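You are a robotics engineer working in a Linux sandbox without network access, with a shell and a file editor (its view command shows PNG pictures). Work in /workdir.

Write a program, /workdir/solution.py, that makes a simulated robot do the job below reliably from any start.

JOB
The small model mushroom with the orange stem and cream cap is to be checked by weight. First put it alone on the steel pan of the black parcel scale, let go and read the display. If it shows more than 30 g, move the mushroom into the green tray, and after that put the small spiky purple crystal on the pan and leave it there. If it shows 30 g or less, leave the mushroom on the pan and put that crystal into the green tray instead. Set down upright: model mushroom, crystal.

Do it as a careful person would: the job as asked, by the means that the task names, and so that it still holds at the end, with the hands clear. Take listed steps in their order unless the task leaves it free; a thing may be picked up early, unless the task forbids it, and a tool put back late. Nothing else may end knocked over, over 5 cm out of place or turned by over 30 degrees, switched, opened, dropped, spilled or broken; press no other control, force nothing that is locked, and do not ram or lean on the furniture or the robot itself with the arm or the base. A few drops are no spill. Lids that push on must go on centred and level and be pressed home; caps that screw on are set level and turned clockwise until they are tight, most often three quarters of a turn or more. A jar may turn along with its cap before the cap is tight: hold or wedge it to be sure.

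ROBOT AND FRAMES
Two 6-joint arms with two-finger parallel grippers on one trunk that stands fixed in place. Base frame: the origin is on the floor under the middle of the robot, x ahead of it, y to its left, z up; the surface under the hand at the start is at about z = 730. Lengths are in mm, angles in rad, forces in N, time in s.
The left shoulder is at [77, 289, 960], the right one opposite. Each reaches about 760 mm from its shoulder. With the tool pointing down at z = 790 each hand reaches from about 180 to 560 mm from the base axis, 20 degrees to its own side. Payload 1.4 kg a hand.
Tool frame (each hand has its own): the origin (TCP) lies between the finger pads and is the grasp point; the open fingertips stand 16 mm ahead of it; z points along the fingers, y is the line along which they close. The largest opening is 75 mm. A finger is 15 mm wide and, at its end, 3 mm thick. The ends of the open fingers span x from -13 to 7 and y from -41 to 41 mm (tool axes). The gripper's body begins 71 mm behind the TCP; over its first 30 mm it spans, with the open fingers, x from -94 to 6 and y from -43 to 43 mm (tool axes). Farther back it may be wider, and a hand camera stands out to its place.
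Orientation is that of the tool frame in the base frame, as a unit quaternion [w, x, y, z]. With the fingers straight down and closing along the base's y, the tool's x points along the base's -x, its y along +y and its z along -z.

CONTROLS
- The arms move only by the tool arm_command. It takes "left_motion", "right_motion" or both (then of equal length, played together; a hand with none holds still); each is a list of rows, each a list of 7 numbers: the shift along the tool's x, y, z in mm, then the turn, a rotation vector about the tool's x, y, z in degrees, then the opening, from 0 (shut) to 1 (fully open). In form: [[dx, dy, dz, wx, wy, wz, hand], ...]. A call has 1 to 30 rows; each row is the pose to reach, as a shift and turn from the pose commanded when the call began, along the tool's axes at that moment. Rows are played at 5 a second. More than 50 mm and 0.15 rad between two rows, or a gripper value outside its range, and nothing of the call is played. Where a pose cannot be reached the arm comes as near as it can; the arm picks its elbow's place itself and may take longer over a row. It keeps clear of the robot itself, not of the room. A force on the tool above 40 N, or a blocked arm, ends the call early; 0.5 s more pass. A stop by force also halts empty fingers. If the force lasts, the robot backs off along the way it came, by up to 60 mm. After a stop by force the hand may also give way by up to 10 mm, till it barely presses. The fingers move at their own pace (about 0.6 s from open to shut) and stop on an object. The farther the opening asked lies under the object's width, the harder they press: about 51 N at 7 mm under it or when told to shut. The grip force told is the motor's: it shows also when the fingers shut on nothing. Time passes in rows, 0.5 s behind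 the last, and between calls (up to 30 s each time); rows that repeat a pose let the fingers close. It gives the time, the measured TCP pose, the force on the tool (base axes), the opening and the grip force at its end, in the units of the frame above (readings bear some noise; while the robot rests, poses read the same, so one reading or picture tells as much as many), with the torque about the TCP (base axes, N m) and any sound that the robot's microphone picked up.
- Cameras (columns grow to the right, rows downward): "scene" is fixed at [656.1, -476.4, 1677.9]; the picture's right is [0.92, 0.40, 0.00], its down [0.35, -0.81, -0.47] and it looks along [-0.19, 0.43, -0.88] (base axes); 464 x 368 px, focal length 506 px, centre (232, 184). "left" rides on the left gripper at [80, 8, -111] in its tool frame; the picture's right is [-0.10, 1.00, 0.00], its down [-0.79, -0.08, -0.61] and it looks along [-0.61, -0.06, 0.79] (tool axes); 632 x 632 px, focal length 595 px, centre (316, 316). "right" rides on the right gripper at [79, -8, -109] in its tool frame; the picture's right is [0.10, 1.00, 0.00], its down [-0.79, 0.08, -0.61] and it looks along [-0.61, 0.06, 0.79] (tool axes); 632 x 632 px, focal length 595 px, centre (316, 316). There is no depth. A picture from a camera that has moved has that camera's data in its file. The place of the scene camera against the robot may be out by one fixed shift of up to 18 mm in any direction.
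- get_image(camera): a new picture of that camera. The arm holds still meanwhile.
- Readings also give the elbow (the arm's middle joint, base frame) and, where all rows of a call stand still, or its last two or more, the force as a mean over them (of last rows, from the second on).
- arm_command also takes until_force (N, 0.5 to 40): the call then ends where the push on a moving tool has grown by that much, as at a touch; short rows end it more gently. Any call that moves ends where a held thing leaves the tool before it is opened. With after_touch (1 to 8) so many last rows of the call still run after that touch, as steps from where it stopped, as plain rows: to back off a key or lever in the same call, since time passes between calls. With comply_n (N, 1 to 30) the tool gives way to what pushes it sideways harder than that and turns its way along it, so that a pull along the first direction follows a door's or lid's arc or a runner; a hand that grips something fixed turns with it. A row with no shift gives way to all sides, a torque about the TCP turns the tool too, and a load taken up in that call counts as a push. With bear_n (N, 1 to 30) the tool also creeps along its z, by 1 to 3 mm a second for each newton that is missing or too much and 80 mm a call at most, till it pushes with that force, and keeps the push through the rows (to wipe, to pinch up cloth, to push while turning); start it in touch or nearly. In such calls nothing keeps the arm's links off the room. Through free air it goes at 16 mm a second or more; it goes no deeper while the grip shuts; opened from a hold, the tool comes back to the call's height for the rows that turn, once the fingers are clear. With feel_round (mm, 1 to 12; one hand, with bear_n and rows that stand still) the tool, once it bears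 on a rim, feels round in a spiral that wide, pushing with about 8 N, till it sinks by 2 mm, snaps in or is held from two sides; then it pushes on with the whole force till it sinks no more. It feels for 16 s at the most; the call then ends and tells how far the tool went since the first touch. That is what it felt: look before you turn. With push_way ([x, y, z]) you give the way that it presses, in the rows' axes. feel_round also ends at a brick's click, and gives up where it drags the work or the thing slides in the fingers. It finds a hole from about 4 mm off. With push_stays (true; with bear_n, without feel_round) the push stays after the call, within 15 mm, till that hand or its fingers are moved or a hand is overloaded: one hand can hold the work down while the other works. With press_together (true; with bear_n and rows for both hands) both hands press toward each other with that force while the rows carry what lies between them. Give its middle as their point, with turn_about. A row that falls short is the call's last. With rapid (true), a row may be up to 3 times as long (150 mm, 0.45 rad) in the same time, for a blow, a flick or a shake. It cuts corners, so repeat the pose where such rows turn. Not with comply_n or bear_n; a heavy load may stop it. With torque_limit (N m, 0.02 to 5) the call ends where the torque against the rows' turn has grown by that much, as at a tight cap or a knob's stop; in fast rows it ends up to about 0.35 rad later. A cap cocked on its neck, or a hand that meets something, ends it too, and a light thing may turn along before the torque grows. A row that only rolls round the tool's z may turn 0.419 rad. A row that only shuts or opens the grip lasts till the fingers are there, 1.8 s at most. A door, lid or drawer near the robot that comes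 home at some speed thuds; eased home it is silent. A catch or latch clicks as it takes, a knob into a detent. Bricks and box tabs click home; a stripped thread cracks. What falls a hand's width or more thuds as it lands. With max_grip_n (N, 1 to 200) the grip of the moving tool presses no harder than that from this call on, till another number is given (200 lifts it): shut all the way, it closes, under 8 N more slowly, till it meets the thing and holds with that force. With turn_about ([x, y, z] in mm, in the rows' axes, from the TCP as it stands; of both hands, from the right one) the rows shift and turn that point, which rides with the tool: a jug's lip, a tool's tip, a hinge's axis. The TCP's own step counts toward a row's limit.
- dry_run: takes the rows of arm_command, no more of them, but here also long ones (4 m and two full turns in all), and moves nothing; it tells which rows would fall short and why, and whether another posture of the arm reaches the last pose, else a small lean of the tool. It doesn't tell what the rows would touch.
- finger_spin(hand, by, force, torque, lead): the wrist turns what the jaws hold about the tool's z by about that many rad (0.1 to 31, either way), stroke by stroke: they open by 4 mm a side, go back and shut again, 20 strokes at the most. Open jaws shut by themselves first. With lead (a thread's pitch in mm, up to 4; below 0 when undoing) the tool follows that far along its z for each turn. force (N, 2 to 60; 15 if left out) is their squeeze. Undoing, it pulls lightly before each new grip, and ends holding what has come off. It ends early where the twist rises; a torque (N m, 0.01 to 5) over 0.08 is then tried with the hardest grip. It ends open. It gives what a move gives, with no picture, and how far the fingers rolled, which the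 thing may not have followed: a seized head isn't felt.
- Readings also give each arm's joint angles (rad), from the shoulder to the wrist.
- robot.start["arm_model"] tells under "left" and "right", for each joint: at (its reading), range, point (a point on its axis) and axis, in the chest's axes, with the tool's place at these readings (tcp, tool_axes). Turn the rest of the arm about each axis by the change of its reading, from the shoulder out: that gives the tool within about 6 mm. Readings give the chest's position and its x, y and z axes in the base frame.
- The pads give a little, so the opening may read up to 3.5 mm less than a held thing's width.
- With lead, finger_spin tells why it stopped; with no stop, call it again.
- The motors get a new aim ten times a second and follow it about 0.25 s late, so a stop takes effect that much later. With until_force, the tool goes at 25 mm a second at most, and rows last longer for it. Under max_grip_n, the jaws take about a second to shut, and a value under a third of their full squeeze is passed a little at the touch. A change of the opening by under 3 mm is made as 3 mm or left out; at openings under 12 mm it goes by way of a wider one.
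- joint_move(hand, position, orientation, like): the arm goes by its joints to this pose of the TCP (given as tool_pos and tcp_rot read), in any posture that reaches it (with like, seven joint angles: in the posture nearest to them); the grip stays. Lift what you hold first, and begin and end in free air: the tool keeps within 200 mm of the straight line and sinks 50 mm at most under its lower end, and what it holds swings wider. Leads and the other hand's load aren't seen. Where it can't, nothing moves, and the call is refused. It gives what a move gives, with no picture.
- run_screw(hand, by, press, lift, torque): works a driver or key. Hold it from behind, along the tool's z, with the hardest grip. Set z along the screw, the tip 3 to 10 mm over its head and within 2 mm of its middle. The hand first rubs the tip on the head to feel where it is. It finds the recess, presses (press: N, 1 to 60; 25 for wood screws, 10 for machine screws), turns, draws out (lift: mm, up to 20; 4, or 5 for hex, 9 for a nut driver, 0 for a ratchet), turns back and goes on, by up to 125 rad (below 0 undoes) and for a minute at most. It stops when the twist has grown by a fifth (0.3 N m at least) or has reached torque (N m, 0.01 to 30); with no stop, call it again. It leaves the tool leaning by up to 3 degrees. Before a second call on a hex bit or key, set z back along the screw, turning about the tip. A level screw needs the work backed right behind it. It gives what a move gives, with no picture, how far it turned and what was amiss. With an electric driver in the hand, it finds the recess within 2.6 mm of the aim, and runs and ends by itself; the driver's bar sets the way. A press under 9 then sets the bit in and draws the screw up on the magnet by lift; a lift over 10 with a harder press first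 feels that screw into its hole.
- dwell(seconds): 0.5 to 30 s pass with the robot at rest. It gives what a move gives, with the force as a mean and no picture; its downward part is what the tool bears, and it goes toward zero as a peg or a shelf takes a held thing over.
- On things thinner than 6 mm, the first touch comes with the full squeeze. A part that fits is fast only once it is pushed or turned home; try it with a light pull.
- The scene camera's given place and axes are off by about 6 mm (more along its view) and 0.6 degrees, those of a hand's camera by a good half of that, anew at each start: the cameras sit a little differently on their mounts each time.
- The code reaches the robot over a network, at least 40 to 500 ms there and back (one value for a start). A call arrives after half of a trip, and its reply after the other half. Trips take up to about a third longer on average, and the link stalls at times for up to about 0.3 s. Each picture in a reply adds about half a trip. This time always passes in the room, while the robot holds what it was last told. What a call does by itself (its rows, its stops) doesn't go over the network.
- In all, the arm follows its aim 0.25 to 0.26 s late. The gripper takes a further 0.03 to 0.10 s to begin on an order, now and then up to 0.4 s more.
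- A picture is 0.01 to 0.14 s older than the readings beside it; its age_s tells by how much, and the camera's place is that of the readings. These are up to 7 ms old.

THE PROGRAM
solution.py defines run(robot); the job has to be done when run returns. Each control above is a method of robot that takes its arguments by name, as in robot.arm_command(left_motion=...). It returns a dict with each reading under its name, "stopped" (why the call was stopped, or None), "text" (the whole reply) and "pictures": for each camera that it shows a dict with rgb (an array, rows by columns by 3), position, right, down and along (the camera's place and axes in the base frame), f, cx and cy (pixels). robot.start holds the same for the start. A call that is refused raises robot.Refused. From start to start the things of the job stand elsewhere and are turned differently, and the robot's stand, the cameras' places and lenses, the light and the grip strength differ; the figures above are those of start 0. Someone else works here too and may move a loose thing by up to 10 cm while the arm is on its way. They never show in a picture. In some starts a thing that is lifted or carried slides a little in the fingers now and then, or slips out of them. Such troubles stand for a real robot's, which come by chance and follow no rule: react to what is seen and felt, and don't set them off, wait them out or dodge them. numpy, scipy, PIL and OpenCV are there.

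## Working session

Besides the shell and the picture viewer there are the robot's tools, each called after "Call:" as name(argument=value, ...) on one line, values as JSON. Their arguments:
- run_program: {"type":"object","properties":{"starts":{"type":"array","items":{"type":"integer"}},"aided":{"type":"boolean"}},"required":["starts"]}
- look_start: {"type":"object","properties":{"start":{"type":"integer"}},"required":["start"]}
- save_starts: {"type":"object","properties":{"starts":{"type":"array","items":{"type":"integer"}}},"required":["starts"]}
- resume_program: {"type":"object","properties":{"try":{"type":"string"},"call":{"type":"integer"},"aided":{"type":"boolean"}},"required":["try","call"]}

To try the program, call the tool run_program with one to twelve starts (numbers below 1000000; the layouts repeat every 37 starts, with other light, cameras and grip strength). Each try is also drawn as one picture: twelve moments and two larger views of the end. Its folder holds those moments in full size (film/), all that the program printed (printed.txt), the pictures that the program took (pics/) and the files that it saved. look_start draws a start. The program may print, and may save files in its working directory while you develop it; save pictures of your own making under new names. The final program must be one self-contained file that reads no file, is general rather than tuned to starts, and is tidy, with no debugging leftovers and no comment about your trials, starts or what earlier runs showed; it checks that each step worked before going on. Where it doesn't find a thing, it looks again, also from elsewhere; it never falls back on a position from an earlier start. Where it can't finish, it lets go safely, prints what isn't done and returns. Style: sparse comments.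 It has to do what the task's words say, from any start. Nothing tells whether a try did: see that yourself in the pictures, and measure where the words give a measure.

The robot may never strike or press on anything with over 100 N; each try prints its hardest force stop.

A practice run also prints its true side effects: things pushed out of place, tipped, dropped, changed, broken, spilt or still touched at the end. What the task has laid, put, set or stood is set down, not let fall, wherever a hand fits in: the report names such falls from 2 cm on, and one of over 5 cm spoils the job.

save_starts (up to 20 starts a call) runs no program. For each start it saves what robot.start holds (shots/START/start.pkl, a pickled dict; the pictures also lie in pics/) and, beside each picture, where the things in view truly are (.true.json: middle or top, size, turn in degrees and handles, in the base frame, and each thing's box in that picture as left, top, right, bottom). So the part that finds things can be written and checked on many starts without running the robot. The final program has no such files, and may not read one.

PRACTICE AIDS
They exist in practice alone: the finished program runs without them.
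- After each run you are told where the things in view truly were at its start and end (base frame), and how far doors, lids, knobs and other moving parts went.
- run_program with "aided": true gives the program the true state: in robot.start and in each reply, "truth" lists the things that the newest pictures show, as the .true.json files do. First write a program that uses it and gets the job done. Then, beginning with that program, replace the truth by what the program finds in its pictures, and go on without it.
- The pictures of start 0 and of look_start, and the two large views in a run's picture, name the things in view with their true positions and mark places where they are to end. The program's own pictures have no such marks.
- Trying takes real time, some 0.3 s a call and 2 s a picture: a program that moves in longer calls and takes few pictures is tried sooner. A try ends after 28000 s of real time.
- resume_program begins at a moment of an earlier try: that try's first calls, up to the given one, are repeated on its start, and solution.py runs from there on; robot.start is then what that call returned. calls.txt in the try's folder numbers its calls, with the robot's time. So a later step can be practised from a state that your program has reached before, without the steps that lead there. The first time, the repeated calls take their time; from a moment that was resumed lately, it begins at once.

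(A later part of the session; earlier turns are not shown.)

Call:
run_program(starts=[408,410,412,414,416,418,420,422,424,426,429,433])

```text
start 408: the program ran to its end; ended at 178 s after 131 calls; force stops 0; side effects: none; picture: runs/058_start408/film.png
truly, at the start (base frame, mm): model mushroom middle [552.0, -199.0, 761.0], turned 63.0 degrees; parcel scale pan top [468.0, 90.0, 748.0], turned -90.0 degrees; finished parts tray middle [663.0, 55.0, 740.0], turned -13.0 degrees; model crystal middle [552.0, -130.0, 751.0], turned 59.0 degrees; ring diorama middle [450.0, -365.0, 829.0], turned -142.0 degrees; parcel scale tare button middle [364.0, 35.0, 749.0], slid to -0.0 (shut 0.0, open 2.0); model cat middle [369.0, -268.0, 750.0], turned -126.0 degrees; parcel scale middle [450.0, 90.0, 739.0], turned -90.0 degrees; model penguin middle [385.0, -150.0, 747.0], turned -144.0 degrees; model turtle middle [386.0, -208.0, 738.0], turned -121.0 degrees; model frog middle [450.0, -160.0, 745.0], turned -142.0 degrees
truly, at the end (base frame, mm): model mushroom middle [652.0, 55.0, 765.0], turned 130.0 degrees; parcel scale pan top [468.0, 90.0, 748.0], turned -90.0 degrees; finished parts tray middle [663.0, 55.0, 740.0], turned -13.0 degrees; model crystal middle [467.0, 86.0, 769.0], turned 83.0 degrees; ring diorama middle [450.0, -365.0, 829.0], turned -142.0 degrees; model cat middle [369.0, -268.0, 750.0], turned -126.0 degrees; model turtle middle [386.0, -208.0, 738.0], turned -121.0 degrees
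truly, parts that move: parcel scale tare button slides from 0 (shut) to 2 (open) mm: -0 at the start, -0 to -0 on the way, -0 at the end; first jointed lizard sixth link turns from -30 (shut) to 30 (open) degrees: -14 at the start, -14 to -14 on the way, -14 at the end; first jointed lizard fifth link turns from -30 (shut) to 30 (open) degrees: -22 at the start, -22 to -22 on the way, -22 at the end; first jointed lizard fourth link turns from -30 (shut) to 30 (open) degrees: -16 at the start, -16 to -16 on the way, -16 at the end; first jointed lizard third link turns from -30 (shut) to 30 (open) degrees: 8 at the start, 8 to 8 on the way, 8 at the end; first jointed lizard second link turns from -30 (shut) to 30 (open) degrees: 18 at the start, 18 to 18 on the way, 18 at the end; second jointed lizard sixth link turns from -30 (shut) to 30 (open) degrees: -14 at the start, -14 to -14 on the way, -14 at the end; first jointed lizard first link turns from -30 (shut) to 30 (open) degrees: 14 at the start, 14 to 14 on the way, 14 at the end
The display shows 55 g.
Done.

start 410: the program ran to its end; ended at 177 s after 135 calls; force stops 0; side effects: none; picture: runs/058_start410/film.png
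truly, at the start (base frame, mm): model mushroom middle [532.0, -228.0, 761.0], turned -139.0 degrees; parcel scale pan top [468.0, 90.0, 748.0], turned -90.0 degrees; finished parts tray middle [664.0, 168.0, 740.0], turned -151.0 degrees; model crystal middle [374.0, -64.0, 751.0], turned -20.0 degrees; parcel scale tare button middle [364.0, 35.0, 749.0], slid to -0.0 (shut 0.0, open 2.0); parcel scale middle [450.0, 90.0, 739.0], turned -90.0 degrees; ring diorama middle [450.0, -365.0, 829.0], turned -142.0 degrees; model cat middle [369.0, -268.0, 750.0], turned -126.0 degrees; model penguin middle [385.0, -150.0, 747.0], turned -144.0 degrees; model frog middle [450.0, -160.0, 745.0], turned -142.0 degrees; model turtle middle [386.0, -208.0, 738.0], turned -121.0 degrees
truly, at the end (base frame, mm): model mushroom middle [666.0, 170.0, 765.0], turned 75.0 degrees; parcel scale pan top [468.0, 90.0, 748.0], turned -90.0 degrees; finished parts tray middle [664.0, 168.0, 740.0], turned -151.0 degrees; model crystal middle [470.0, 93.0, 769.0], turned -24.0 degrees; ring diorama middle [450.0, -365.0, 829.0], turned -142.0 degrees; model cat middle [369.0, -268.0, 750.0], turned -126.0 degrees; model turtle middle [386.0, -208.0, 738.0], turned -121.0 degrees
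truly, parts that move: parcel scale tare button slides from 0 (shut) to 2 (open) mm: -0 at the start, -0 to -0 on the way, -0 at the end; first jointed lizard sixth link turns from -30 (shut) to 30 (open) degrees: -14 at the start, -14 to -14 on the way, -14 at the end; first jointed lizard fifth link turns from -30 (shut) to 30 (open) degrees: -22 at the start, -22 to -22 on the way, -22 at the end; first jointed lizard fourth link turns from -30 (shut) to 30 (open) degrees: -16 at the start, -16 to -16 on the way, -16 at the end; first jointed lizard third link turns from -30 (shut) to 30 (open) degrees: 8 at the start, 8 to 8 on the way, 8 at the end; first jointed lizard second link turns from -30 (shut) to 30 (open) degrees: 18 at the start, 18 to 18 on the way, 18 at the end; second jointed lizard sixth link turns from -30 (shut) to 30 (open) degrees: -14 at the start, -14 to -14 on the way, -14 at the end; first jointed lizard first link turns from -30 (shut) to 30 (open) degrees: 14 at the start, 14 to 14 on the way, 14 at the end
The display shows 55 g.
Trying again: the mushroom is not where it was.
Done.

start 412: the program ran to its end; ended at 168 s after 131 calls; force stops 0; side effects: none; picture: runs/058_start412/film.png
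truly, at the start (base frame, mm): model mushroom middle [563.0, -235.0, 761.0], turned -171.0 degrees; parcel scale pan top [468.0, 90.0, 748.0], turned -90.0 degrees; finished parts tray middle [655.0, 105.0, 740.0], turned 112.0 degrees; model crystal middle [416.0, -32.0, 751.0], turned 120.0 degrees; parcel scale tare button middle [364.0, 35.0, 749.0], slid to -0.0 (shut 0.0, open 2.0); ring diorama middle [450.0, -365.0, 829.0], turned -142.0 degrees; parcel scale middle [450.0, 90.0, 739.0], turned -90.0 degrees; model cat middle [369.0, -268.0, 750.0], turned -126.0 degrees; model penguin middle [385.0, -150.0, 747.0], turned -144.0 degrees; model turtle middle [386.0, -208.0, 738.0], turned -121.0 degrees; model frog middle [450.0, -160.0, 745.0], turned -142.0 degrees
truly, at the end (base frame, mm): model mushroom middle [659.0, 103.0, 765.0], turned -54.0 degrees; parcel scale pan top [468.0, 90.0, 748.0], turned -90.0 degrees; finished parts tray middle [655.0, 105.0, 740.0], turned 112.0 degrees; model crystal middle [468.0, 94.0, 769.0], turned 138.0 degrees; ring diorama middle [450.0, -365.0, 829.0], turned -142.0 degrees; model cat middle [369.0, -268.0, 750.0], turned -126.0 degrees; model turtle middle [386.0, -208.0, 738.0], turned -121.0 degrees
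truly, parts that move: parcel scale tare button slides from 0 (shut) to 2 (open) mm: -0 at the start, -0 to -0 on the way, -0 at the end; first jointed lizard sixth link turns from -30 (shut) to 30 (open) degrees: -14 at the start, -14 to -14 on the way, -14 at the end; first jointed lizard fifth link turns from -30 (shut) to 30 (open) degrees: -22 at the start, -22 to -22 on the way, -22 at the end; first jointed lizard fourth link turns from -30 (shut) to 30 (open) degrees: -16 at the start, -16 to -16 on the way, -16 at the end; first jointed lizard third link turns from -30 (shut) to 30 (open) degrees: 8 at the start, 8 to 8 on the way, 8 at the end; first jointed lizard second link turns from -30 (shut) to 30 (open) degrees: 18 at the start, 18 to 18 on the way, 18 at the end; second jointed lizard sixth link turns from -30 (shut) to 30 (open) degrees: -14 at the start, -14 to -14 on the way, -14 at the end; second jointed lizard fifth link turns from -30 (shut) to 30 (open) degrees: -22 at the start, -22 to -22 on the way, -22 at the end
The display shows 55 g.
Done.

start 414: the program ran to its end; ended at 428 s after 238 calls; force stops 0; side effects: none; picture: runs/058_start414/film.png
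truly, at the start (base frame, mm): model mushroom middle [513.0, -217.0, 761.0], turned -165.0 degrees; parcel scale pan top [418.0, 90.0, 748.0], turned -90.0 degrees; finished parts tray middle [651.0, 166.0, 740.0], turned -61.0 degrees; model crystal middle [361.0, -68.0, 751.0], turned 142.0 degrees; ring diorama middle [400.0, -365.0, 829.0], turned -142.0 degrees; parcel scale tare button middle [314.0, 35.0, 749.0], slid to -0.0 (shut 0.0, open 2.0); parcel scale middle [400.0, 90.0, 739.0], turned -90.0 degrees; model cat middle [319.0, -268.0, 750.0], turned -126.0 degrees; model penguin middle [335.0, -150.0, 747.0], turned -144.0 degrees; model frog middle [400.0, -160.0, 745.0], turned -142.0 degrees; model turtle middle [336.0, -208.0, 738.0], turned -121.0 degrees; first jointed lizard sixth link middle [560.0, -248.0, 735.0], turned to -14.0 degrees (shut -30.0, open 30.0); second jointed lizard sixth link middle [595.0, -280.0, 735.0], turned to -14.0 degrees (shut -30.0, open 30.0); second jointed lizard fifth link middle [622.0, -279.0, 735.0], turned to -22.0 degrees (shut -30.0, open 30.0); first jointed lizard fifth link middle [587.0, -236.0, 736.0], turned to -22.0 degrees (shut -30.0, open 30.0); ring diorama middle [720.0, -380.0, 829.0], turned -145.0 degrees
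truly, at the end (base frame, mm): model mushroom middle [654.0, 164.0, 765.0], turned -21.0 degrees; parcel scale pan top [418.0, 90.0, 748.0], turned -90.0 degrees; finished parts tray middle [651.0, 166.0, 740.0], turned -61.0 degrees; model crystal middle [421.0, 93.0, 769.0], turned 164.0 degrees; ring diorama middle [397.0, -368.0, 829.0], turned -142.0 degrees; model cat middle [319.0, -268.0, 750.0], turned -126.0 degrees; model turtle middle [336.0, -208.0, 738.0], turned -121.0 degrees; model penguin middle [335.0, -150.0, 747.0], turned -144.0 degrees
truly, parts that move: parcel scale tare button slides from 0 (shut) to 2 (open) mm: -0 at the start, -0 to -0 on the way, -0 at the end; first jointed lizard sixth link turns from -30 (shut) to 30 (open) degrees: -14 at the start, -14 to -14 on the way, -14 at the end; second jointed lizard sixth link turns from -30 (shut) to 30 (open) degrees: -14 at the start, -14 to -14 on the way, -14 at the end; second jointed lizard fifth link turns from -30 (shut) to 30 (open) degrees: -22 at the start, -22 to -22 on the way, -22 at the end; first jointed lizard fifth link turns from -30 (shut) to 30 (open) degrees: -22 at the start, -22 to -22 on the way, -22 at the end; first jointed lizard fourth link turns from -30 (shut) to 30 (open) degrees: -16 at the start, -16 to -16 on the way, -16 at the end; first jointed lizard third link turns from -30 (shut) to 30 (open) degrees: 8 at the start, 8 to 8 on the way, 8 at the end; first jointed lizard second link turns from -30 (shut) to 30 (open) degrees: 18 at the start, 18 to 18 on the way, 18 at the end
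Trying again: the mushroom is not where it was.
Trying again: the fingers did not get round the mushroom.
Trying again: the fingers did not get round the mushroom.
Trying again: the mushroom is not where it was.
Trying again: the mushroom is not where it was.
Trying again: the fingers did not get round the mushroom.
The display shows 55 g.
Done.

start 416: the program ran to its end; ended at 214 s after 144 calls; force stops 0; side effects: none; picture: runs/058_start416/film.png
truly, at the start (base frame, mm): model mushroom middle [590.0, -227.0, 761.0], turned -32.0 degrees; parcel scale pan top [518.0, 90.0, 748.0], turned -90.0 degrees; finished parts tray middle [716.0, 47.0, 740.0], turned -14.0 degrees; model crystal middle [452.0, -79.0, 751.0], turned 13.0 degrees; parcel scale tare button middle [414.0, 35.0, 749.0], slid to -0.0 (shut 0.0, open 2.0); ring diorama middle [500.0, -365.0, 829.0], turned -142.0 degrees; model cat middle [419.0, -268.0, 750.0], turned -126.0 degrees; parcel scale middle [500.0, 90.0, 739.0], turned -90.0 degrees; model turtle middle [436.0, -208.0, 738.0], turned -121.0 degrees; model penguin middle [435.0, -150.0, 747.0], turned -144.0 degrees; model frog middle [500.0, -160.0, 745.0], turned -142.0 degrees
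truly, at the end (base frame, mm): model mushroom middle [691.0, 56.0, 765.0], turned 75.0 degrees; parcel scale pan top [518.0, 90.0, 748.0], turned -90.0 degrees; finished parts tray middle [716.0, 47.0, 740.0], turned -14.0 degrees; model crystal middle [521.0, 87.0, 769.0], turned 35.0 degrees; ring diorama middle [500.0, -365.0, 829.0], turned -142.0 degrees; model cat middle [419.0, -268.0, 750.0], turned -126.0 degrees; model turtle middle [436.0, -208.0, 738.0], turned -121.0 degrees
truly, parts that move: parcel scale tare button slides from 0 (shut) to 2 (open) mm: -0 at the start, -0 to -0 on the way, -0 at the end; first jointed lizard sixth link turns from -30 (shut) to 30 (open) degrees: -14 at the start, -14 to -14 on the way, -14 at the end; first jointed lizard fifth link turns from -30 (shut) to 30 (open) degrees: -22 at the start, -22 to -22 on the way, -22 at the end; first jointed lizard fourth link turns from -30 (shut) to 30 (open) degrees: -16 at the start, -16 to -16 on the way, -16 at the end; second jointed lizard sixth link turns from -30 (shut) to 30 (open) degrees: -14 at the start, -14 to -14 on the way, -14 at the end; first jointed lizard third link turns from -30 (shut) to 30 (open) degrees: 8 at the start, 8 to 8 on the way, 8 at the end; first jointed lizard second link turns from -30 (shut) to 30 (open) degrees: 18 at the start, 18 to 18 on the way, 18 at the end; first jointed lizard first link turns from -30 (shut) to 30 (open) degrees: 14 at the start, 14 to 14 on the way, 14 at the end
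The display shows 55 g.
Done.

start 418: the program ran to its end; ended at 183 s after 151 calls; force stops 0; side effects: none; picture: runs/058_start418/film.png
truly, at the start (base frame, mm): model mushroom middle [521.0, -163.0, 761.0], turned -121.0 degrees; parcel scale pan top [418.0, 140.0, 748.0], turned -90.0 degrees; finished parts tray middle [624.0, 225.0, 740.0], turned 158.0 degrees; model crystal middle [376.0, 14.0, 751.0], turned 130.0 degrees; parcel scale middle [400.0, 140.0, 739.0], turned -90.0 degrees; parcel scale tare button middle [314.0, 85.0, 749.0], slid to -0.0 (shut 0.0, open 2.0); ring diorama middle [400.0, -315.0, 829.0], turned -142.0 degrees; model cat middle [319.0, -218.0, 750.0], turned -126.0 degrees; model penguin middle [335.0, -100.0, 747.0], turned -144.0 degrees; model turtle middle [336.0, -158.0, 738.0], turned -121.0 degrees; model frog middle [400.0, -110.0, 745.0], turned -142.0 degrees; first jointed lizard sixth link middle [560.0, -198.0, 735.0], turned to -14.0 degrees (shut -30.0, open 30.0)
truly, at the end (base frame, mm): model mushroom middle [627.0, 229.0, 765.0], turned 4.0 degrees; parcel scale pan top [418.0, 140.0, 748.0], turned -90.0 degrees; finished parts tray middle [624.0, 225.0, 740.0], turned 158.0 degrees; model crystal middle [418.0, 146.0, 769.0], turned 150.0 degrees; ring diorama middle [400.0, -315.0, 829.0], turned -142.0 degrees; model cat middle [319.0, -218.0, 750.0], turned -126.0 degrees; model turtle middle [336.0, -158.0, 738.0], turned -121.0 degrees
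truly, parts that move: parcel scale tare button slides from 0 (shut) to 2 (open) mm: -0 at the start, -0 to -0 on the way, -0 at the end; first jointed lizard sixth link turns from -30 (shut) to 30 (open) degrees: -14 at the start, -14 to -14 on the way, -14 at the end; first jointed lizard fifth link turns from -30 (shut) to 30 (open) degrees: -22 at the start, -22 to -22 on the way, -22 at the end; second jointed lizard sixth link turns from -30 (shut) to 30 (open) degrees: -14 at the start, -14 to -14 on the way, -14 at the end; first jointed lizard fourth link turns from -30 (shut) to 30 (open) degrees: -16 at the start, -16 to -16 on the way, -16 at the end; first jointed lizard third link turns from -30 (shut) to 30 (open) degrees: 8 at the start, 8 to 8 on the way, 8 at the end; first jointed lizard second link turns from -30 (shut) to 30 (open) degrees: 18 at the start, 18 to 18 on the way, 18 at the end; second jointed lizard fifth link turns from -30 (shut) to 30 (open) degrees: -22 at the start, -22 to -22 on the way, -22 at the end
The display shows 55 g.
Done.

start 420: the program ran to its end; ended at 196 s after 137 calls; force stops 0; side effects: none; picture: runs/058_start420/film.png
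truly, at the start (base frame, mm): model mushroom middle [528.0, -161.0, 761.0], turned -50.0 degrees; parcel scale pan top [418.0, 90.0, 748.0], turned -90.0 degrees; finished parts tray middle [577.0, 82.0, 740.0], turned -92.0 degrees; model crystal middle [418.0, -46.0, 751.0], turned -49.0 degrees; ring diorama middle [400.0, -365.0, 829.0], turned -142.0 degrees; parcel scale middle [400.0, 90.0, 739.0], turned -90.0 degrees; parcel scale tare button middle [314.0, 35.0, 749.0], slid to -0.0 (shut 0.0, open 2.0); model cat middle [319.0, -268.0, 750.0], turned -126.0 degrees; model turtle middle [336.0, -208.0, 738.0], turned -121.0 degrees; model penguin middle [335.0, -150.0, 747.0], turned -144.0 degrees; model frog middle [400.0, -160.0, 745.0], turned -142.0 degrees; first jointed lizard sixth link middle [560.0, -248.0, 735.0], turned to -14.0 degrees (shut -30.0, open 30.0); second jointed lizard sixth link middle [595.0, -280.0, 735.0], turned to -14.0 degrees (shut -30.0, open 30.0); ring diorama middle [720.0, -380.0, 829.0], turned -145.0 degrees; first jointed lizard fifth link middle [587.0, -236.0, 736.0], turned to -22.0 degrees (shut -30.0, open 30.0)
truly, at the end (base frame, mm): model mushroom middle [578.0, 83.0, 765.0], turned -12.0 degrees; parcel scale pan top [418.0, 90.0, 748.0], turned -90.0 degrees; finished parts tray middle [577.0, 82.0, 740.0], turned -92.0 degrees; model crystal middle [418.0, 94.0, 769.0], turned -33.0 degrees; ring diorama middle [400.0, -365.0, 829.0], turned -142.0 degrees; model cat middle [319.0, -268.0, 750.0], turned -126.0 degrees; model turtle middle [336.0, -208.0, 738.0], turned -121.0 degrees; model penguin middle [335.0, -150.0, 747.0], turned -144.0 degrees; model frog middle [400.0, -160.0, 745.0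], turned -142.0 degrees
truly, parts that move: parcel scale tare button slides from 0 (shut) to 2 (open) mm: -0 at the start, -0 to -0 on the way, -0 at the end; first jointed lizard sixth link turns from -30 (shut) to 30 (open) degrees: -14 at the start, -14 to -14 on the way, -14 at the end; second jointed lizard sixth link turns from -30 (shut) to 30 (open) degrees: -14 at the start, -14 to -14 on the way, -14 at the end; first jointed lizard fifth link turns from -30 (shut) to 30 (open) degrees: -22 at the start, -22 to -22 on the way, -22 at the end; first jointed lizard fourth link turns from -30 (shut) to 30 (open) degrees: -16 at the start, -16 to -16 on the way, -16 at the end; first jointed lizard third link turns from -30 (shut) to 30 (open) degrees: 8 at the start, 8 to 8 on the way, 8 at the end; first jointed lizard second link turns from -30 (shut) to 30 (open) degrees: 18 at the start, 18 to 18 on the way, 18 at the end; second jointed lizard fifth link turns from -30 (shut) to 30 (open) degrees: -22 at the start, -22 to -22 on the way, -22 at the end
The display shows 55 g.
Done.

start 422: the program ran to its end; ended at 190 s after 142 calls; force stops 0; side effects: none; picture: runs/058_start422/film.png
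truly, at the start (base frame, mm): model mushroom middle [464.0, -277.0, 761.0], turned -105.0 degrees; parcel scale pan top [468.0, 40.0, 748.0], turned -90.0 degrees; finished parts tray middle [666.0, -1.0, 740.0], turned 158.0 degrees; model crystal middle [505.0, -84.0, 751.0], turned -159.0 degrees; model penguin middle [385.0, -200.0, 747.0], turned -144.0 degrees; model turtle middle [386.0, -258.0, 738.0], turned -121.0 degrees; model frog middle [450.0, -210.0, 745.0], turned -142.0 degrees; model cat middle [369.0, -318.0, 750.0], turned -126.0 degrees; parcel scale tare button middle [364.0, -15.0, 749.0], slid to -0.0 (shut 0.0, open 2.0); ring diorama middle [450.0, -415.0, 829.0], turned -142.0 degrees; parcel scale middle [450.0, 40.0, 739.0], turned -90.0 degrees; first jointed lizard sixth link middle [610.0, -298.0, 735.0], turned to -14.0 degrees (shut -30.0, open 30.0); first jointed lizard fifth link middle [637.0, -286.0, 736.0], turned to -22.0 degrees (shut -30.0, open 30.0); first jointed lizard fourth link middle [660.0, -267.0, 736.0], turned to -16.0 degrees (shut -30.0, open 30.0); second jointed lizard sixth link middle [645.0, -330.0, 735.0], turned to -14.0 degrees (shut -30.0, open 30.0); first jointed lizard third link middle [674.0, -242.0, 737.0], turned to 8.0 degrees (shut -30.0, open 30.0)
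truly, at the end (base frame, mm): model mushroom middle [656.0, 4.0, 765.0], turned 11.0 degrees; parcel scale pan top [468.0, 40.0, 748.0], turned -90.0 degrees; finished parts tray middle [666.0, -1.0, 740.0], turned 158.0 degrees; model crystal middle [465.0, 32.0, 769.0], turned -144.0 degrees; ring diorama middle [450.0, -415.0, 829.0], turned -142.0 degrees; model cat middle [369.0, -318.0, 750.0], turned -126.0 degrees; model turtle middle [386.0, -258.0, 738.0], turned -121.0 degrees; model penguin middle [385.0, -200.0, 747.0], turned -144.0 degrees; model frog middle [450.0, -210.0, 745.0], turned -142.0 degrees
truly, parts that move: parcel scale tare button slides from 0 (shut) to 2 (open) mm: -0 at the start, -0 to -0 on the way, -0 at the end; first jointed lizard sixth link turns from -30 (shut) to 30 (open) degrees: -14 at the start, -14 to -14 on the way, -14 at the end; first jointed lizard fifth link turns from -30 (shut) to 30 (open) degrees: -22 at the start, -22 to -22 on the way, -22 at the end; first jointed lizard fourth link turns from -30 (shut) to 30 (open) degrees: -16 at the start, -16 to -16 on the way, -16 at the end; second jointed lizard sixth link turns from -30 (shut) to 30 (open) degrees: -14 at the start, -14 to -14 on the way, -14 at the end; first jointed lizard third link turns from -30 (shut) to 30 (open) degrees: 8 at the start, 8 to 8 on the way, 8 at the end; first jointed lizard second link turns from -30 (shut) to 30 (open) degrees: 18 at the start, 18 to 18 on the way, 18 at the end; second jointed lizard fifth link turns from -30 (shut) to 30 (open) degrees: -22 at the start, -22 to -22 on the way, -22 at the end
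The display shows 55 g.
Trying again: the mushroom is not where it was set down.
Done.

start 424: the program ran to its end; ended at 206 s after 133 calls; force stops 0; side effects: none; picture: runs/058_start424/film.png
truly, at the start (base frame, mm): model mushroom middle [560.0, -248.0, 761.0], turned -65.0 degrees; parcel scale pan top [468.0, 40.0, 748.0], turned -90.0 degrees; finished parts tray middle [690.0, 26.0, 740.0], turned -73.0 degrees; model crystal middle [538.0, -127.0, 751.0], turned 9.0 degrees; parcel scale tare button middle [364.0, -15.0, 749.0], slid to -0.0 (shut 0.0, open 2.0); ring diorama middle [450.0, -415.0, 829.0], turned -142.0 degrees; parcel scale middle [450.0, 40.0, 739.0], turned -90.0 degrees; model cat middle [369.0, -318.0, 750.0], turned -126.0 degrees; model penguin middle [385.0, -200.0, 747.0], turned -144.0 degrees; model turtle middle [386.0, -258.0, 738.0], turned -121.0 degrees; model frog middle [450.0, -210.0, 745.0], turned -142.0 degrees
truly, at the end (base frame, mm): model mushroom middle [682.0, 53.0, 765.0], turned -49.0 degrees; parcel scale pan top [468.0, 40.0, 748.0], turned -90.0 degrees; finished parts tray middle [690.0, 26.0, 740.0], turned -73.0 degrees; model crystal middle [468.0, 33.0, 769.0], turned 17.0 degrees; ring diorama middle [450.0, -415.0, 829.0], turned -142.0 degrees; model cat middle [369.0, -318.0, 750.0], turned -126.0 degrees; model turtle middle [386.0, -258.0, 738.0], turned -121.0 degrees; model penguin middle [385.0, -200.0, 747.0], turned -144.0 degrees; model frog middle [450.0, -210.0, 745.0], turned -142.0 degrees
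truly, parts that move: parcel scale tare button slides from 0 (shut) to 2 (open) mm: -0 at the start, -0 to -0 on the way, -0 at the end; first jointed lizard sixth link turns from -30 (shut) to 30 (open) degrees: -14 at the start, -14 to -14 on the way, -14 at the end; first jointed lizard fifth link turns from -30 (shut) to 30 (open) degrees: -22 at the start, -22 to -22 on the way, -22 at the end; first jointed lizard fourth link turns from -30 (shut) to 30 (open) degrees: -16 at the start, -16 to -16 on the way, -16 at the end; second jointed lizard sixth link turns from -30 (shut) to 30 (open) degrees: -14 at the start, -14 to -14 on the way, -14 at the end; first jointed lizard third link turns from -30 (shut) to 30 (open) degrees: 8 at the start, 8 to 8 on the way, 8 at the end; first jointed lizard second link turns from -30 (shut) to 30 (open) degrees: 18 at the start, 18 to 18 on the way, 18 at the end; second jointed lizard fifth link turns from -30 (shut) to 30 (open) degrees: -22 at the start, -22 to -22 on the way, -22 at the end
Trying again: the mushroom is not where it was.
The display shows 55 g.
Done.

start 426: the program ran to its end; ended at 173 s after 130 calls; force stops 0; side effects: none; picture: runs/058_start426/film.png
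truly, at the start (base frame, mm): model mushroom middle [499.0, -280.0, 761.0], turned 88.0 degrees; parcel scale pan top [468.0, 40.0, 748.0], turned -90.0 degrees; finished parts tray middle [660.0, -22.0, 740.0], turned 109.0 degrees; model crystal middle [405.0, -106.0, 751.0], turned 123.0 degrees; parcel scale tare button middle [364.0, -15.0, 749.0], slid to -0.0 (shut 0.0, open 2.0); parcel scale middle [450.0, 40.0, 739.0], turned -90.0 degrees; ring diorama middle [450.0, -415.0, 829.0], turned -142.0 degrees; model cat middle [369.0, -318.0, 750.0], turned -126.0 degrees; model penguin middle [385.0, -200.0, 747.0], turned -144.0 degrees; model turtle middle [386.0, -258.0, 738.0], turned -121.0 degrees; model frog middle [450.0, -210.0, 745.0], turned -142.0 degrees
truly, at the end (base frame, mm): model mushroom middle [658.0, -24.0, 765.0], turned -164.0 degrees; parcel scale pan top [468.0, 40.0, 748.0], turned -90.0 degrees; finished parts tray middle [660.0, -22.0, 740.0], turned 109.0 degrees; model crystal middle [458.0, 49.0, 769.0], turned 142.0 degrees; ring diorama middle [450.0, -415.0, 829.0], turned -142.0 degrees; model cat middle [369.0, -318.0, 750.0], turned -126.0 degrees; model turtle middle [386.0, -258.0, 738.0], turned -121.0 degrees; model penguin middle [385.0, -200.0, 747.0], turned -144.0 degrees; model frog middle [450.0, -210.0, 745.0], turned -142.0 degrees
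truly, parts that move: parcel scale tare button slides from 0 (shut) to 2 (open) mm: -0 at the start, -0 to -0 on the way, -0 at the end; first jointed lizard sixth link turns from -30 (shut) to 30 (open) degrees: -14 at the start, -14 to -14 on the way, -14 at the end; first jointed lizard fifth link turns from -30 (shut) to 30 (open) degrees: -22 at the start, -22 to -22 on the way, -22 at the end; first jointed lizard fourth link turns from -30 (shut) to 30 (open) degrees: -16 at the start, -16 to -16 on the way, -16 at the end; first jointed lizard third link turns from -30 (shut) to 30 (open) degrees: 8 at the start, 8 to 8 on the way, 8 at the end; first jointed lizard second link turns from -30 (shut) to 30 (open) degrees: 18 at the start, 18 to 18 on the way, 18 at the end; first jointed lizard first link turns from -30 (shut) to 30 (open) degrees: 14 at the start, 14 to 14 on the way, 14 at the end; second jointed lizard sixth link turns from -30 (shut) to 30 (open) degrees: -14 at the start, -14 to -14 on the way, -14 at the end
The display shows 55 g.
Done.

start 429: the program ran to its end; ended at 177 s after 136 calls; force stops 0; side effects: none; picture: runs/058_start429/film.png
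truly, at the start (base frame, mm): model mushroom middle [546.0, -184.0, 761.0], turned 178.0 degrees; parcel scale pan top [468.0, 140.0, 748.0], turned -90.0 degrees; finished parts tray middle [675.0, 158.0, 740.0], turned -15.0 degrees; model crystal middle [548.0, 8.0, 751.0], turned 91.0 degrees; parcel scale tare button middle [364.0, 85.0, 749.0], slid to -0.0 (shut 0.0, open 2.0); ring diorama middle [450.0, -315.0, 829.0], turned -142.0 degrees; parcel scale middle [450.0, 140.0, 739.0], turned -90.0 degrees; model cat middle [369.0, -218.0, 750.0], turned -126.0 degrees; model penguin middle [385.0, -100.0, 747.0], turned -144.0 degrees; model frog middle [450.0, -110.0, 745.0], turned -142.0 degrees; model turtle middle [386.0, -158.0, 738.0], turned -121.0 degrees
truly, at the end (base frame, mm): model mushroom middle [666.0, 165.0, 765.0], turned -19.0 degrees; parcel scale pan top [468.0, 140.0, 748.0], turned -90.0 degrees; finished parts tray middle [675.0, 158.0, 740.0], turned -15.0 degrees; model crystal middle [479.0, 137.0, 769.0], turned 101.0 degrees; ring diorama middle [450.0, -315.0, 829.0], turned -142.0 degrees; model cat middle [369.0, -218.0, 750.0], turned -126.0 degrees; model turtle middle [386.0, -158.0, 738.0], turned -121.0 degrees
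truly, parts that move: parcel scale tare button slides from 0 (shut) to 2 (open) mm: -0 at the start, -0 to -0 on the way, -0 at the end; first jointed lizard sixth link turns from -30 (shut) to 30 (open) degrees: -14 at the start, -14 to -14 on the way, -14 at the end; first jointed lizard fifth link turns from -30 (shut) to 30 (open) degrees: -22 at the start, -22 to -22 on the way, -22 at the end; first jointed lizard fourth link turns from -30 (shut) to 30 (open) degrees: -16 at the start, -16 to -16 on the way, -16 at the end; second jointed lizard sixth link turns from -30 (shut) to 30 (open) degrees: -14 at the start, -14 to -14 on the way, -14 at the end; first jointed lizard third link turns from -30 (shut) to 30 (open) degrees: 8 at the start, 8 to 8 on the way, 8 at the end; first jointed lizard second link turns from -30 (shut) to 30 (open) degrees: 18 at the start, 18 to 18 on the way, 18 at the end; first jointed lizard first link turns from -30 (shut) to 30 (open) degrees: 14 at the start, 14 to 14 on the way, 14 at the end
The display shows 55 g.
Done.

start 433: the program ran to its end; ended at 201 s after 145 calls; force stops 0; side effects: none; picture: runs/058_start433/film.png
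truly, at the start (base frame, mm): model mushroom middle [653.0, -229.0, 761.0], turned -95.0 degrees; parcel scale pan top [518.0, 140.0, 748.0], turned -90.0 degrees; finished parts tray middle [681.0, 166.0, 740.0], turned 88.0 degrees; model crystal middle [530.0, 10.0, 751.0], turned 107.0 degrees; parcel scale tare button middle [414.0, 85.0, 749.0], slid to -0.0 (shut 0.0, open 2.0); parcel scale middle [500.0, 140.0, 739.0], turned -90.0 degrees; ring diorama middle [500.0, -315.0, 829.0], turned -142.0 degrees; model cat middle [419.0, -218.0, 750.0], turned -126.0 degrees; model penguin middle [435.0, -100.0, 747.0], turned -144.0 degrees; model frog middle [500.0, -110.0, 745.0], turned -142.0 degrees; model turtle middle [436.0, -158.0, 738.0], turned -121.0 degrees
truly, at the end (base frame, mm): model mushroom middle [684.0, 165.0, 765.0], turned 1.0 degrees; parcel scale pan top [518.0, 140.0, 748.0], turned -90.0 degrees; finished parts tray middle [681.0, 166.0, 740.0], turned 88.0 degrees; model crystal middle [520.0, 139.0, 769.0], turned 120.0 degrees; ring diorama middle [500.0, -315.0, 829.0], turned -142.0 degrees; model cat middle [419.0, -218.0, 750.0], turned -126.0 degrees
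truly, parts that move: parcel scale tare button slides from 0 (shut) to 2 (open) mm: -0 at the start, -0 to -0 on the way, -0 at the end; first jointed lizard sixth link turns from -30 (shut) to 30 (open) degrees: -14 at the start, -14.5 to -14 on the way, -14.5 at the end; first jointed lizard fifth link turns from -30 (shut) to 30 (open) degrees: -22 at the start, -23.7 to -22 on the way, -23.7 at the end; first jointed lizard fourth link turns from -30 (shut) to 30 (open) degrees: -16 at the start, -17.2 to -16 on the way, -17.2 at the end; first jointed lizard third link turns from -30 (shut) to 30 (open) degrees: 8 at the start, 7.9 to 8 on the way, 7.9 at the end; first jointed lizard second link turns from -30 (shut) to 30 (open) degrees: 18 at the start, 18 to 18.1 on the way, 18.1 at the end; second jointed lizard sixth link turns from -30 (shut) to 30 (open) degrees: -14 at the start, -14 to -14 on the way, -14 at the end; second jointed lizard fifth link turns from -30 (shut) to 30 (open) degrees: -22 at the start, -22 to -22 on the way, -22 at the end
The display shows 55 g.
Done.
```

```bash
cd /workdir; cmp solution.py dev/final_058.py && echo same; cat runs/058_start414/printed.txt; ls runs/058_start414 runs/058_start414/pics | head -150; cat runs/058_start414/calls.txt | head -150
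```

```text
same
Trying again: the mushroom is not where it was.
Trying again: the fingers did not get round the mushroom.
Trying again: the fingers did not get round the mushroom.
Trying again: the mushroom is not where it was.
Trying again: the mushroom is not where it was.
Trying again: the fingers did not get round the mushroom.
The display shows 55 g.
Done.
runs/058_start414:
calls.txt
film
film.png
pics
printed.txt
solution.py

runs/058_start414/pics:
000_left.json
000_left.png
000_right.json
000_right.png
000_scene.json
000_scene.png
002_left.json
002_left.png
005_right.json
005_right.png
006_scene.json
006_scene.png
008_left.json
008_left.png
011_left.json
011_left.png
013_left.json
013_left.png
016_left.json
016_left.png
020_right.json
020_right.png
022_right.json
022_right.png
024_right.json
024_right.png
027_right.json
027_right.png
030_right.json
030_right.png
032_right.json
032_right.png
035_right.json
035_right.png
037_right.json
037_right.png
040_right.json
040_right.png
042_right.json
042_right.png
045_scene.json
045_scene.png
047_right.json
047_right.png
052_scene.json
052_scene.png
054_right.json
054_right.png
059_left.json
059_left.png
061_left.json
061_left.png
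067_left.json
067_left.png
073_left.json
073_left.png
079_left.json
079_left.png
090_scene.json
090_scene.png
092_right.json
092_right.png
096_left.json
096_left.png
099_left.json
099_left.png
100_left.json
100_left.png
101_left.json
101_left.png
102_left.json
102_left.png
107_scene.json
107_scene.png
109_right.json
109_right.png
112_right.json
112_right.png
115_scene.json
115_scene.png
117_right.json
117_right.png
120_right.json
120_right.png
123_right.json
123_right.png
127_scene.json
127_scene.png
129_right.json
129_right.png
133_left.json
133_left.png
135_left.json
135_left.png
141_left.json
141_left.png
146_left.json
146_left.png
152_left.json
152_left.png
161_scene.json
161_scene.png
163_right.json
163_right.png
166_right.json
166_right.png
169_scene.json
169_scene.png
172_right.json
172_right.png
174_right.json
174_right.png
175_scene.json
175_scene.png
177_right.json
177_right.png
186_right.json
186_right.png
190_left.json
190_left.png
192_left.json
192_left.png
194_scene.json
194_scene.png
195_scene.json
195_scene.png
197_left.json
197_left.png
199_left.json
199_left.png
201_left.json
201_left.png
205_left.json
205_left.png
206_scene.json
206_scene.png
207_left.json
207_left.png
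210_left.json
210_left.png
212_left.json
1 3.6 s arm_command
2 3.9 s get_image
3 6.8 s arm_command
4 7.1 s get_image
5 7.6 s get_image
6 11.2 s arm_command
7 11.5 s get_image
8 13.3 s arm_command
9 13.6 s get_image
10 16.0 s arm_command
11 16.4 s get_image
12 19.5 s arm_command
13 19.8 s get_image
14 23.5 s arm_command
15 26.7 s arm_command
16 27.1 s get_image
17 28.9 s arm_command
18 29.2 s get_image
19 31.6 s arm_command
20 31.9 s get_image
21 34.8 s arm_command
22 35.1 s get_image
23 37.1 s arm_command
24 37.4 s get_image
25 39.8 s arm_command
26 40.1 s get_image
27 42.5 s arm_command
28 42.9 s get_image
29 45.5 s arm_command
30 45.8 s get_image
31 49.6 s arm_command
32 49.9 s get_image
33 53.1 s arm_command
34 53.4 s get_image
35 57.1 s arm_command
36 57.4 s get_image
37 62.3 s arm_command
38 62.6 s get_image
39 64.5 s arm_command
40 68.7 s arm_command
41 69.0 s get_image
42 72.3 s arm_command
43 72.7 s get_image
44 80.8 s arm_command
45 86.5 s arm_command
46 86.8 s get_image
47 91.0 s arm_command
48 91.3 s get_image
49 94.4 s arm_command
50 95.4 s arm_command
51 96.4 s arm_command
52 97.5 s arm_command
53 97.8 s get_image
54 100.8 s arm_command
55 101.9 s arm_command
56 103.1 s arm_command
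57 104.2 s arm_command
58 104.5 s get_image
59 107.2 s arm_command
60 108.5 s arm_command
61 109.5 s arm_command
62 110.5 s arm_command
63 110.8 s get_image
64 113.5 s arm_command
65 114.6 s arm_command
66 115.8 s arm_command
67 116.9 s arm_command
68 119.5 s arm_command
69 121.0 s arm_command
70 127.1 s arm_command
71 127.5 s get_image
72 130.9 s arm_command
73 131.2 s get_image
74 139.9 s arm_command
75 145.4 s arm_command
76 145.8 s get_image
77 148.8 s arm_command
78 149.1 s get_image
79 149.9 s get_image
80 150.7 s get_image
81 151.6 s get_image
82 154.7 s arm_command
83 156.2 s arm_command
84 161.9 s arm_command
85 162.3 s get_image
86 165.8 s arm_command
87 166.1 s get_image
88 177.3 s arm_command
89 177.6 s get_image
90 179.3 s arm_command
91 185.2 s arm_command
92 185.5 s get_image
93 189.0 s arm_command
94 189.4 s get_image
95 198.9 s arm_command
96 199.2 s get_image
97 201.4 s arm_command
98 202.4 s arm_command
99 202.8 s get_image
100 205.4 s arm_command
101 211.3 s arm_command
102 211.6 s get_image
103 215.2 s arm_command
104 215.5 s get_image
105 225.4 s arm_command
106 231.1 s arm_command
107 231.4 s get_image
108 234.5 s arm_command
109 234.9 s get_image
110 237.6 s arm_command
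111 238.8 s arm_command
112 240.2 s arm_command
113 241.4 s arm_command
114 241.7 s get_image
115 244.6 s arm_command
116 245.7 s arm_command
117 246.7 s arm_command
118 247.7 s arm_command
119 248.0 s get_image
120 250.6 s arm_command
121 251.7 s arm_command
122 252.7 s arm_command
123 253.8 s arm_command
124 254.1 s get_image
125 256.8 s arm_command
126 257.8 s arm_command
127 258.8 s arm_command
128 259.9 s arm_command
129 262.5 s arm_command
130 263.9 s arm_command
131 269.8 s arm_command
132 270.1 s get_image
133 273.4 s arm_command
134 273.7 s get_image
135 284.7 s arm_command
136 285.0 s get_image
137 287.3 s arm_command
138 288.3 s arm_command
139 288.6 s get_image
140 291.7 s arm_command
141 293.1 s arm_command
142 293.4 s get_image
143 299.2 s arm_command
144 299.5 s get_image
145 300.7 s get_image
146 302.1 s arm_command
147 302.4 s get_image
148 304.4 s arm_command
149 305.4 s arm_command
150 306.4 s arm_command
```

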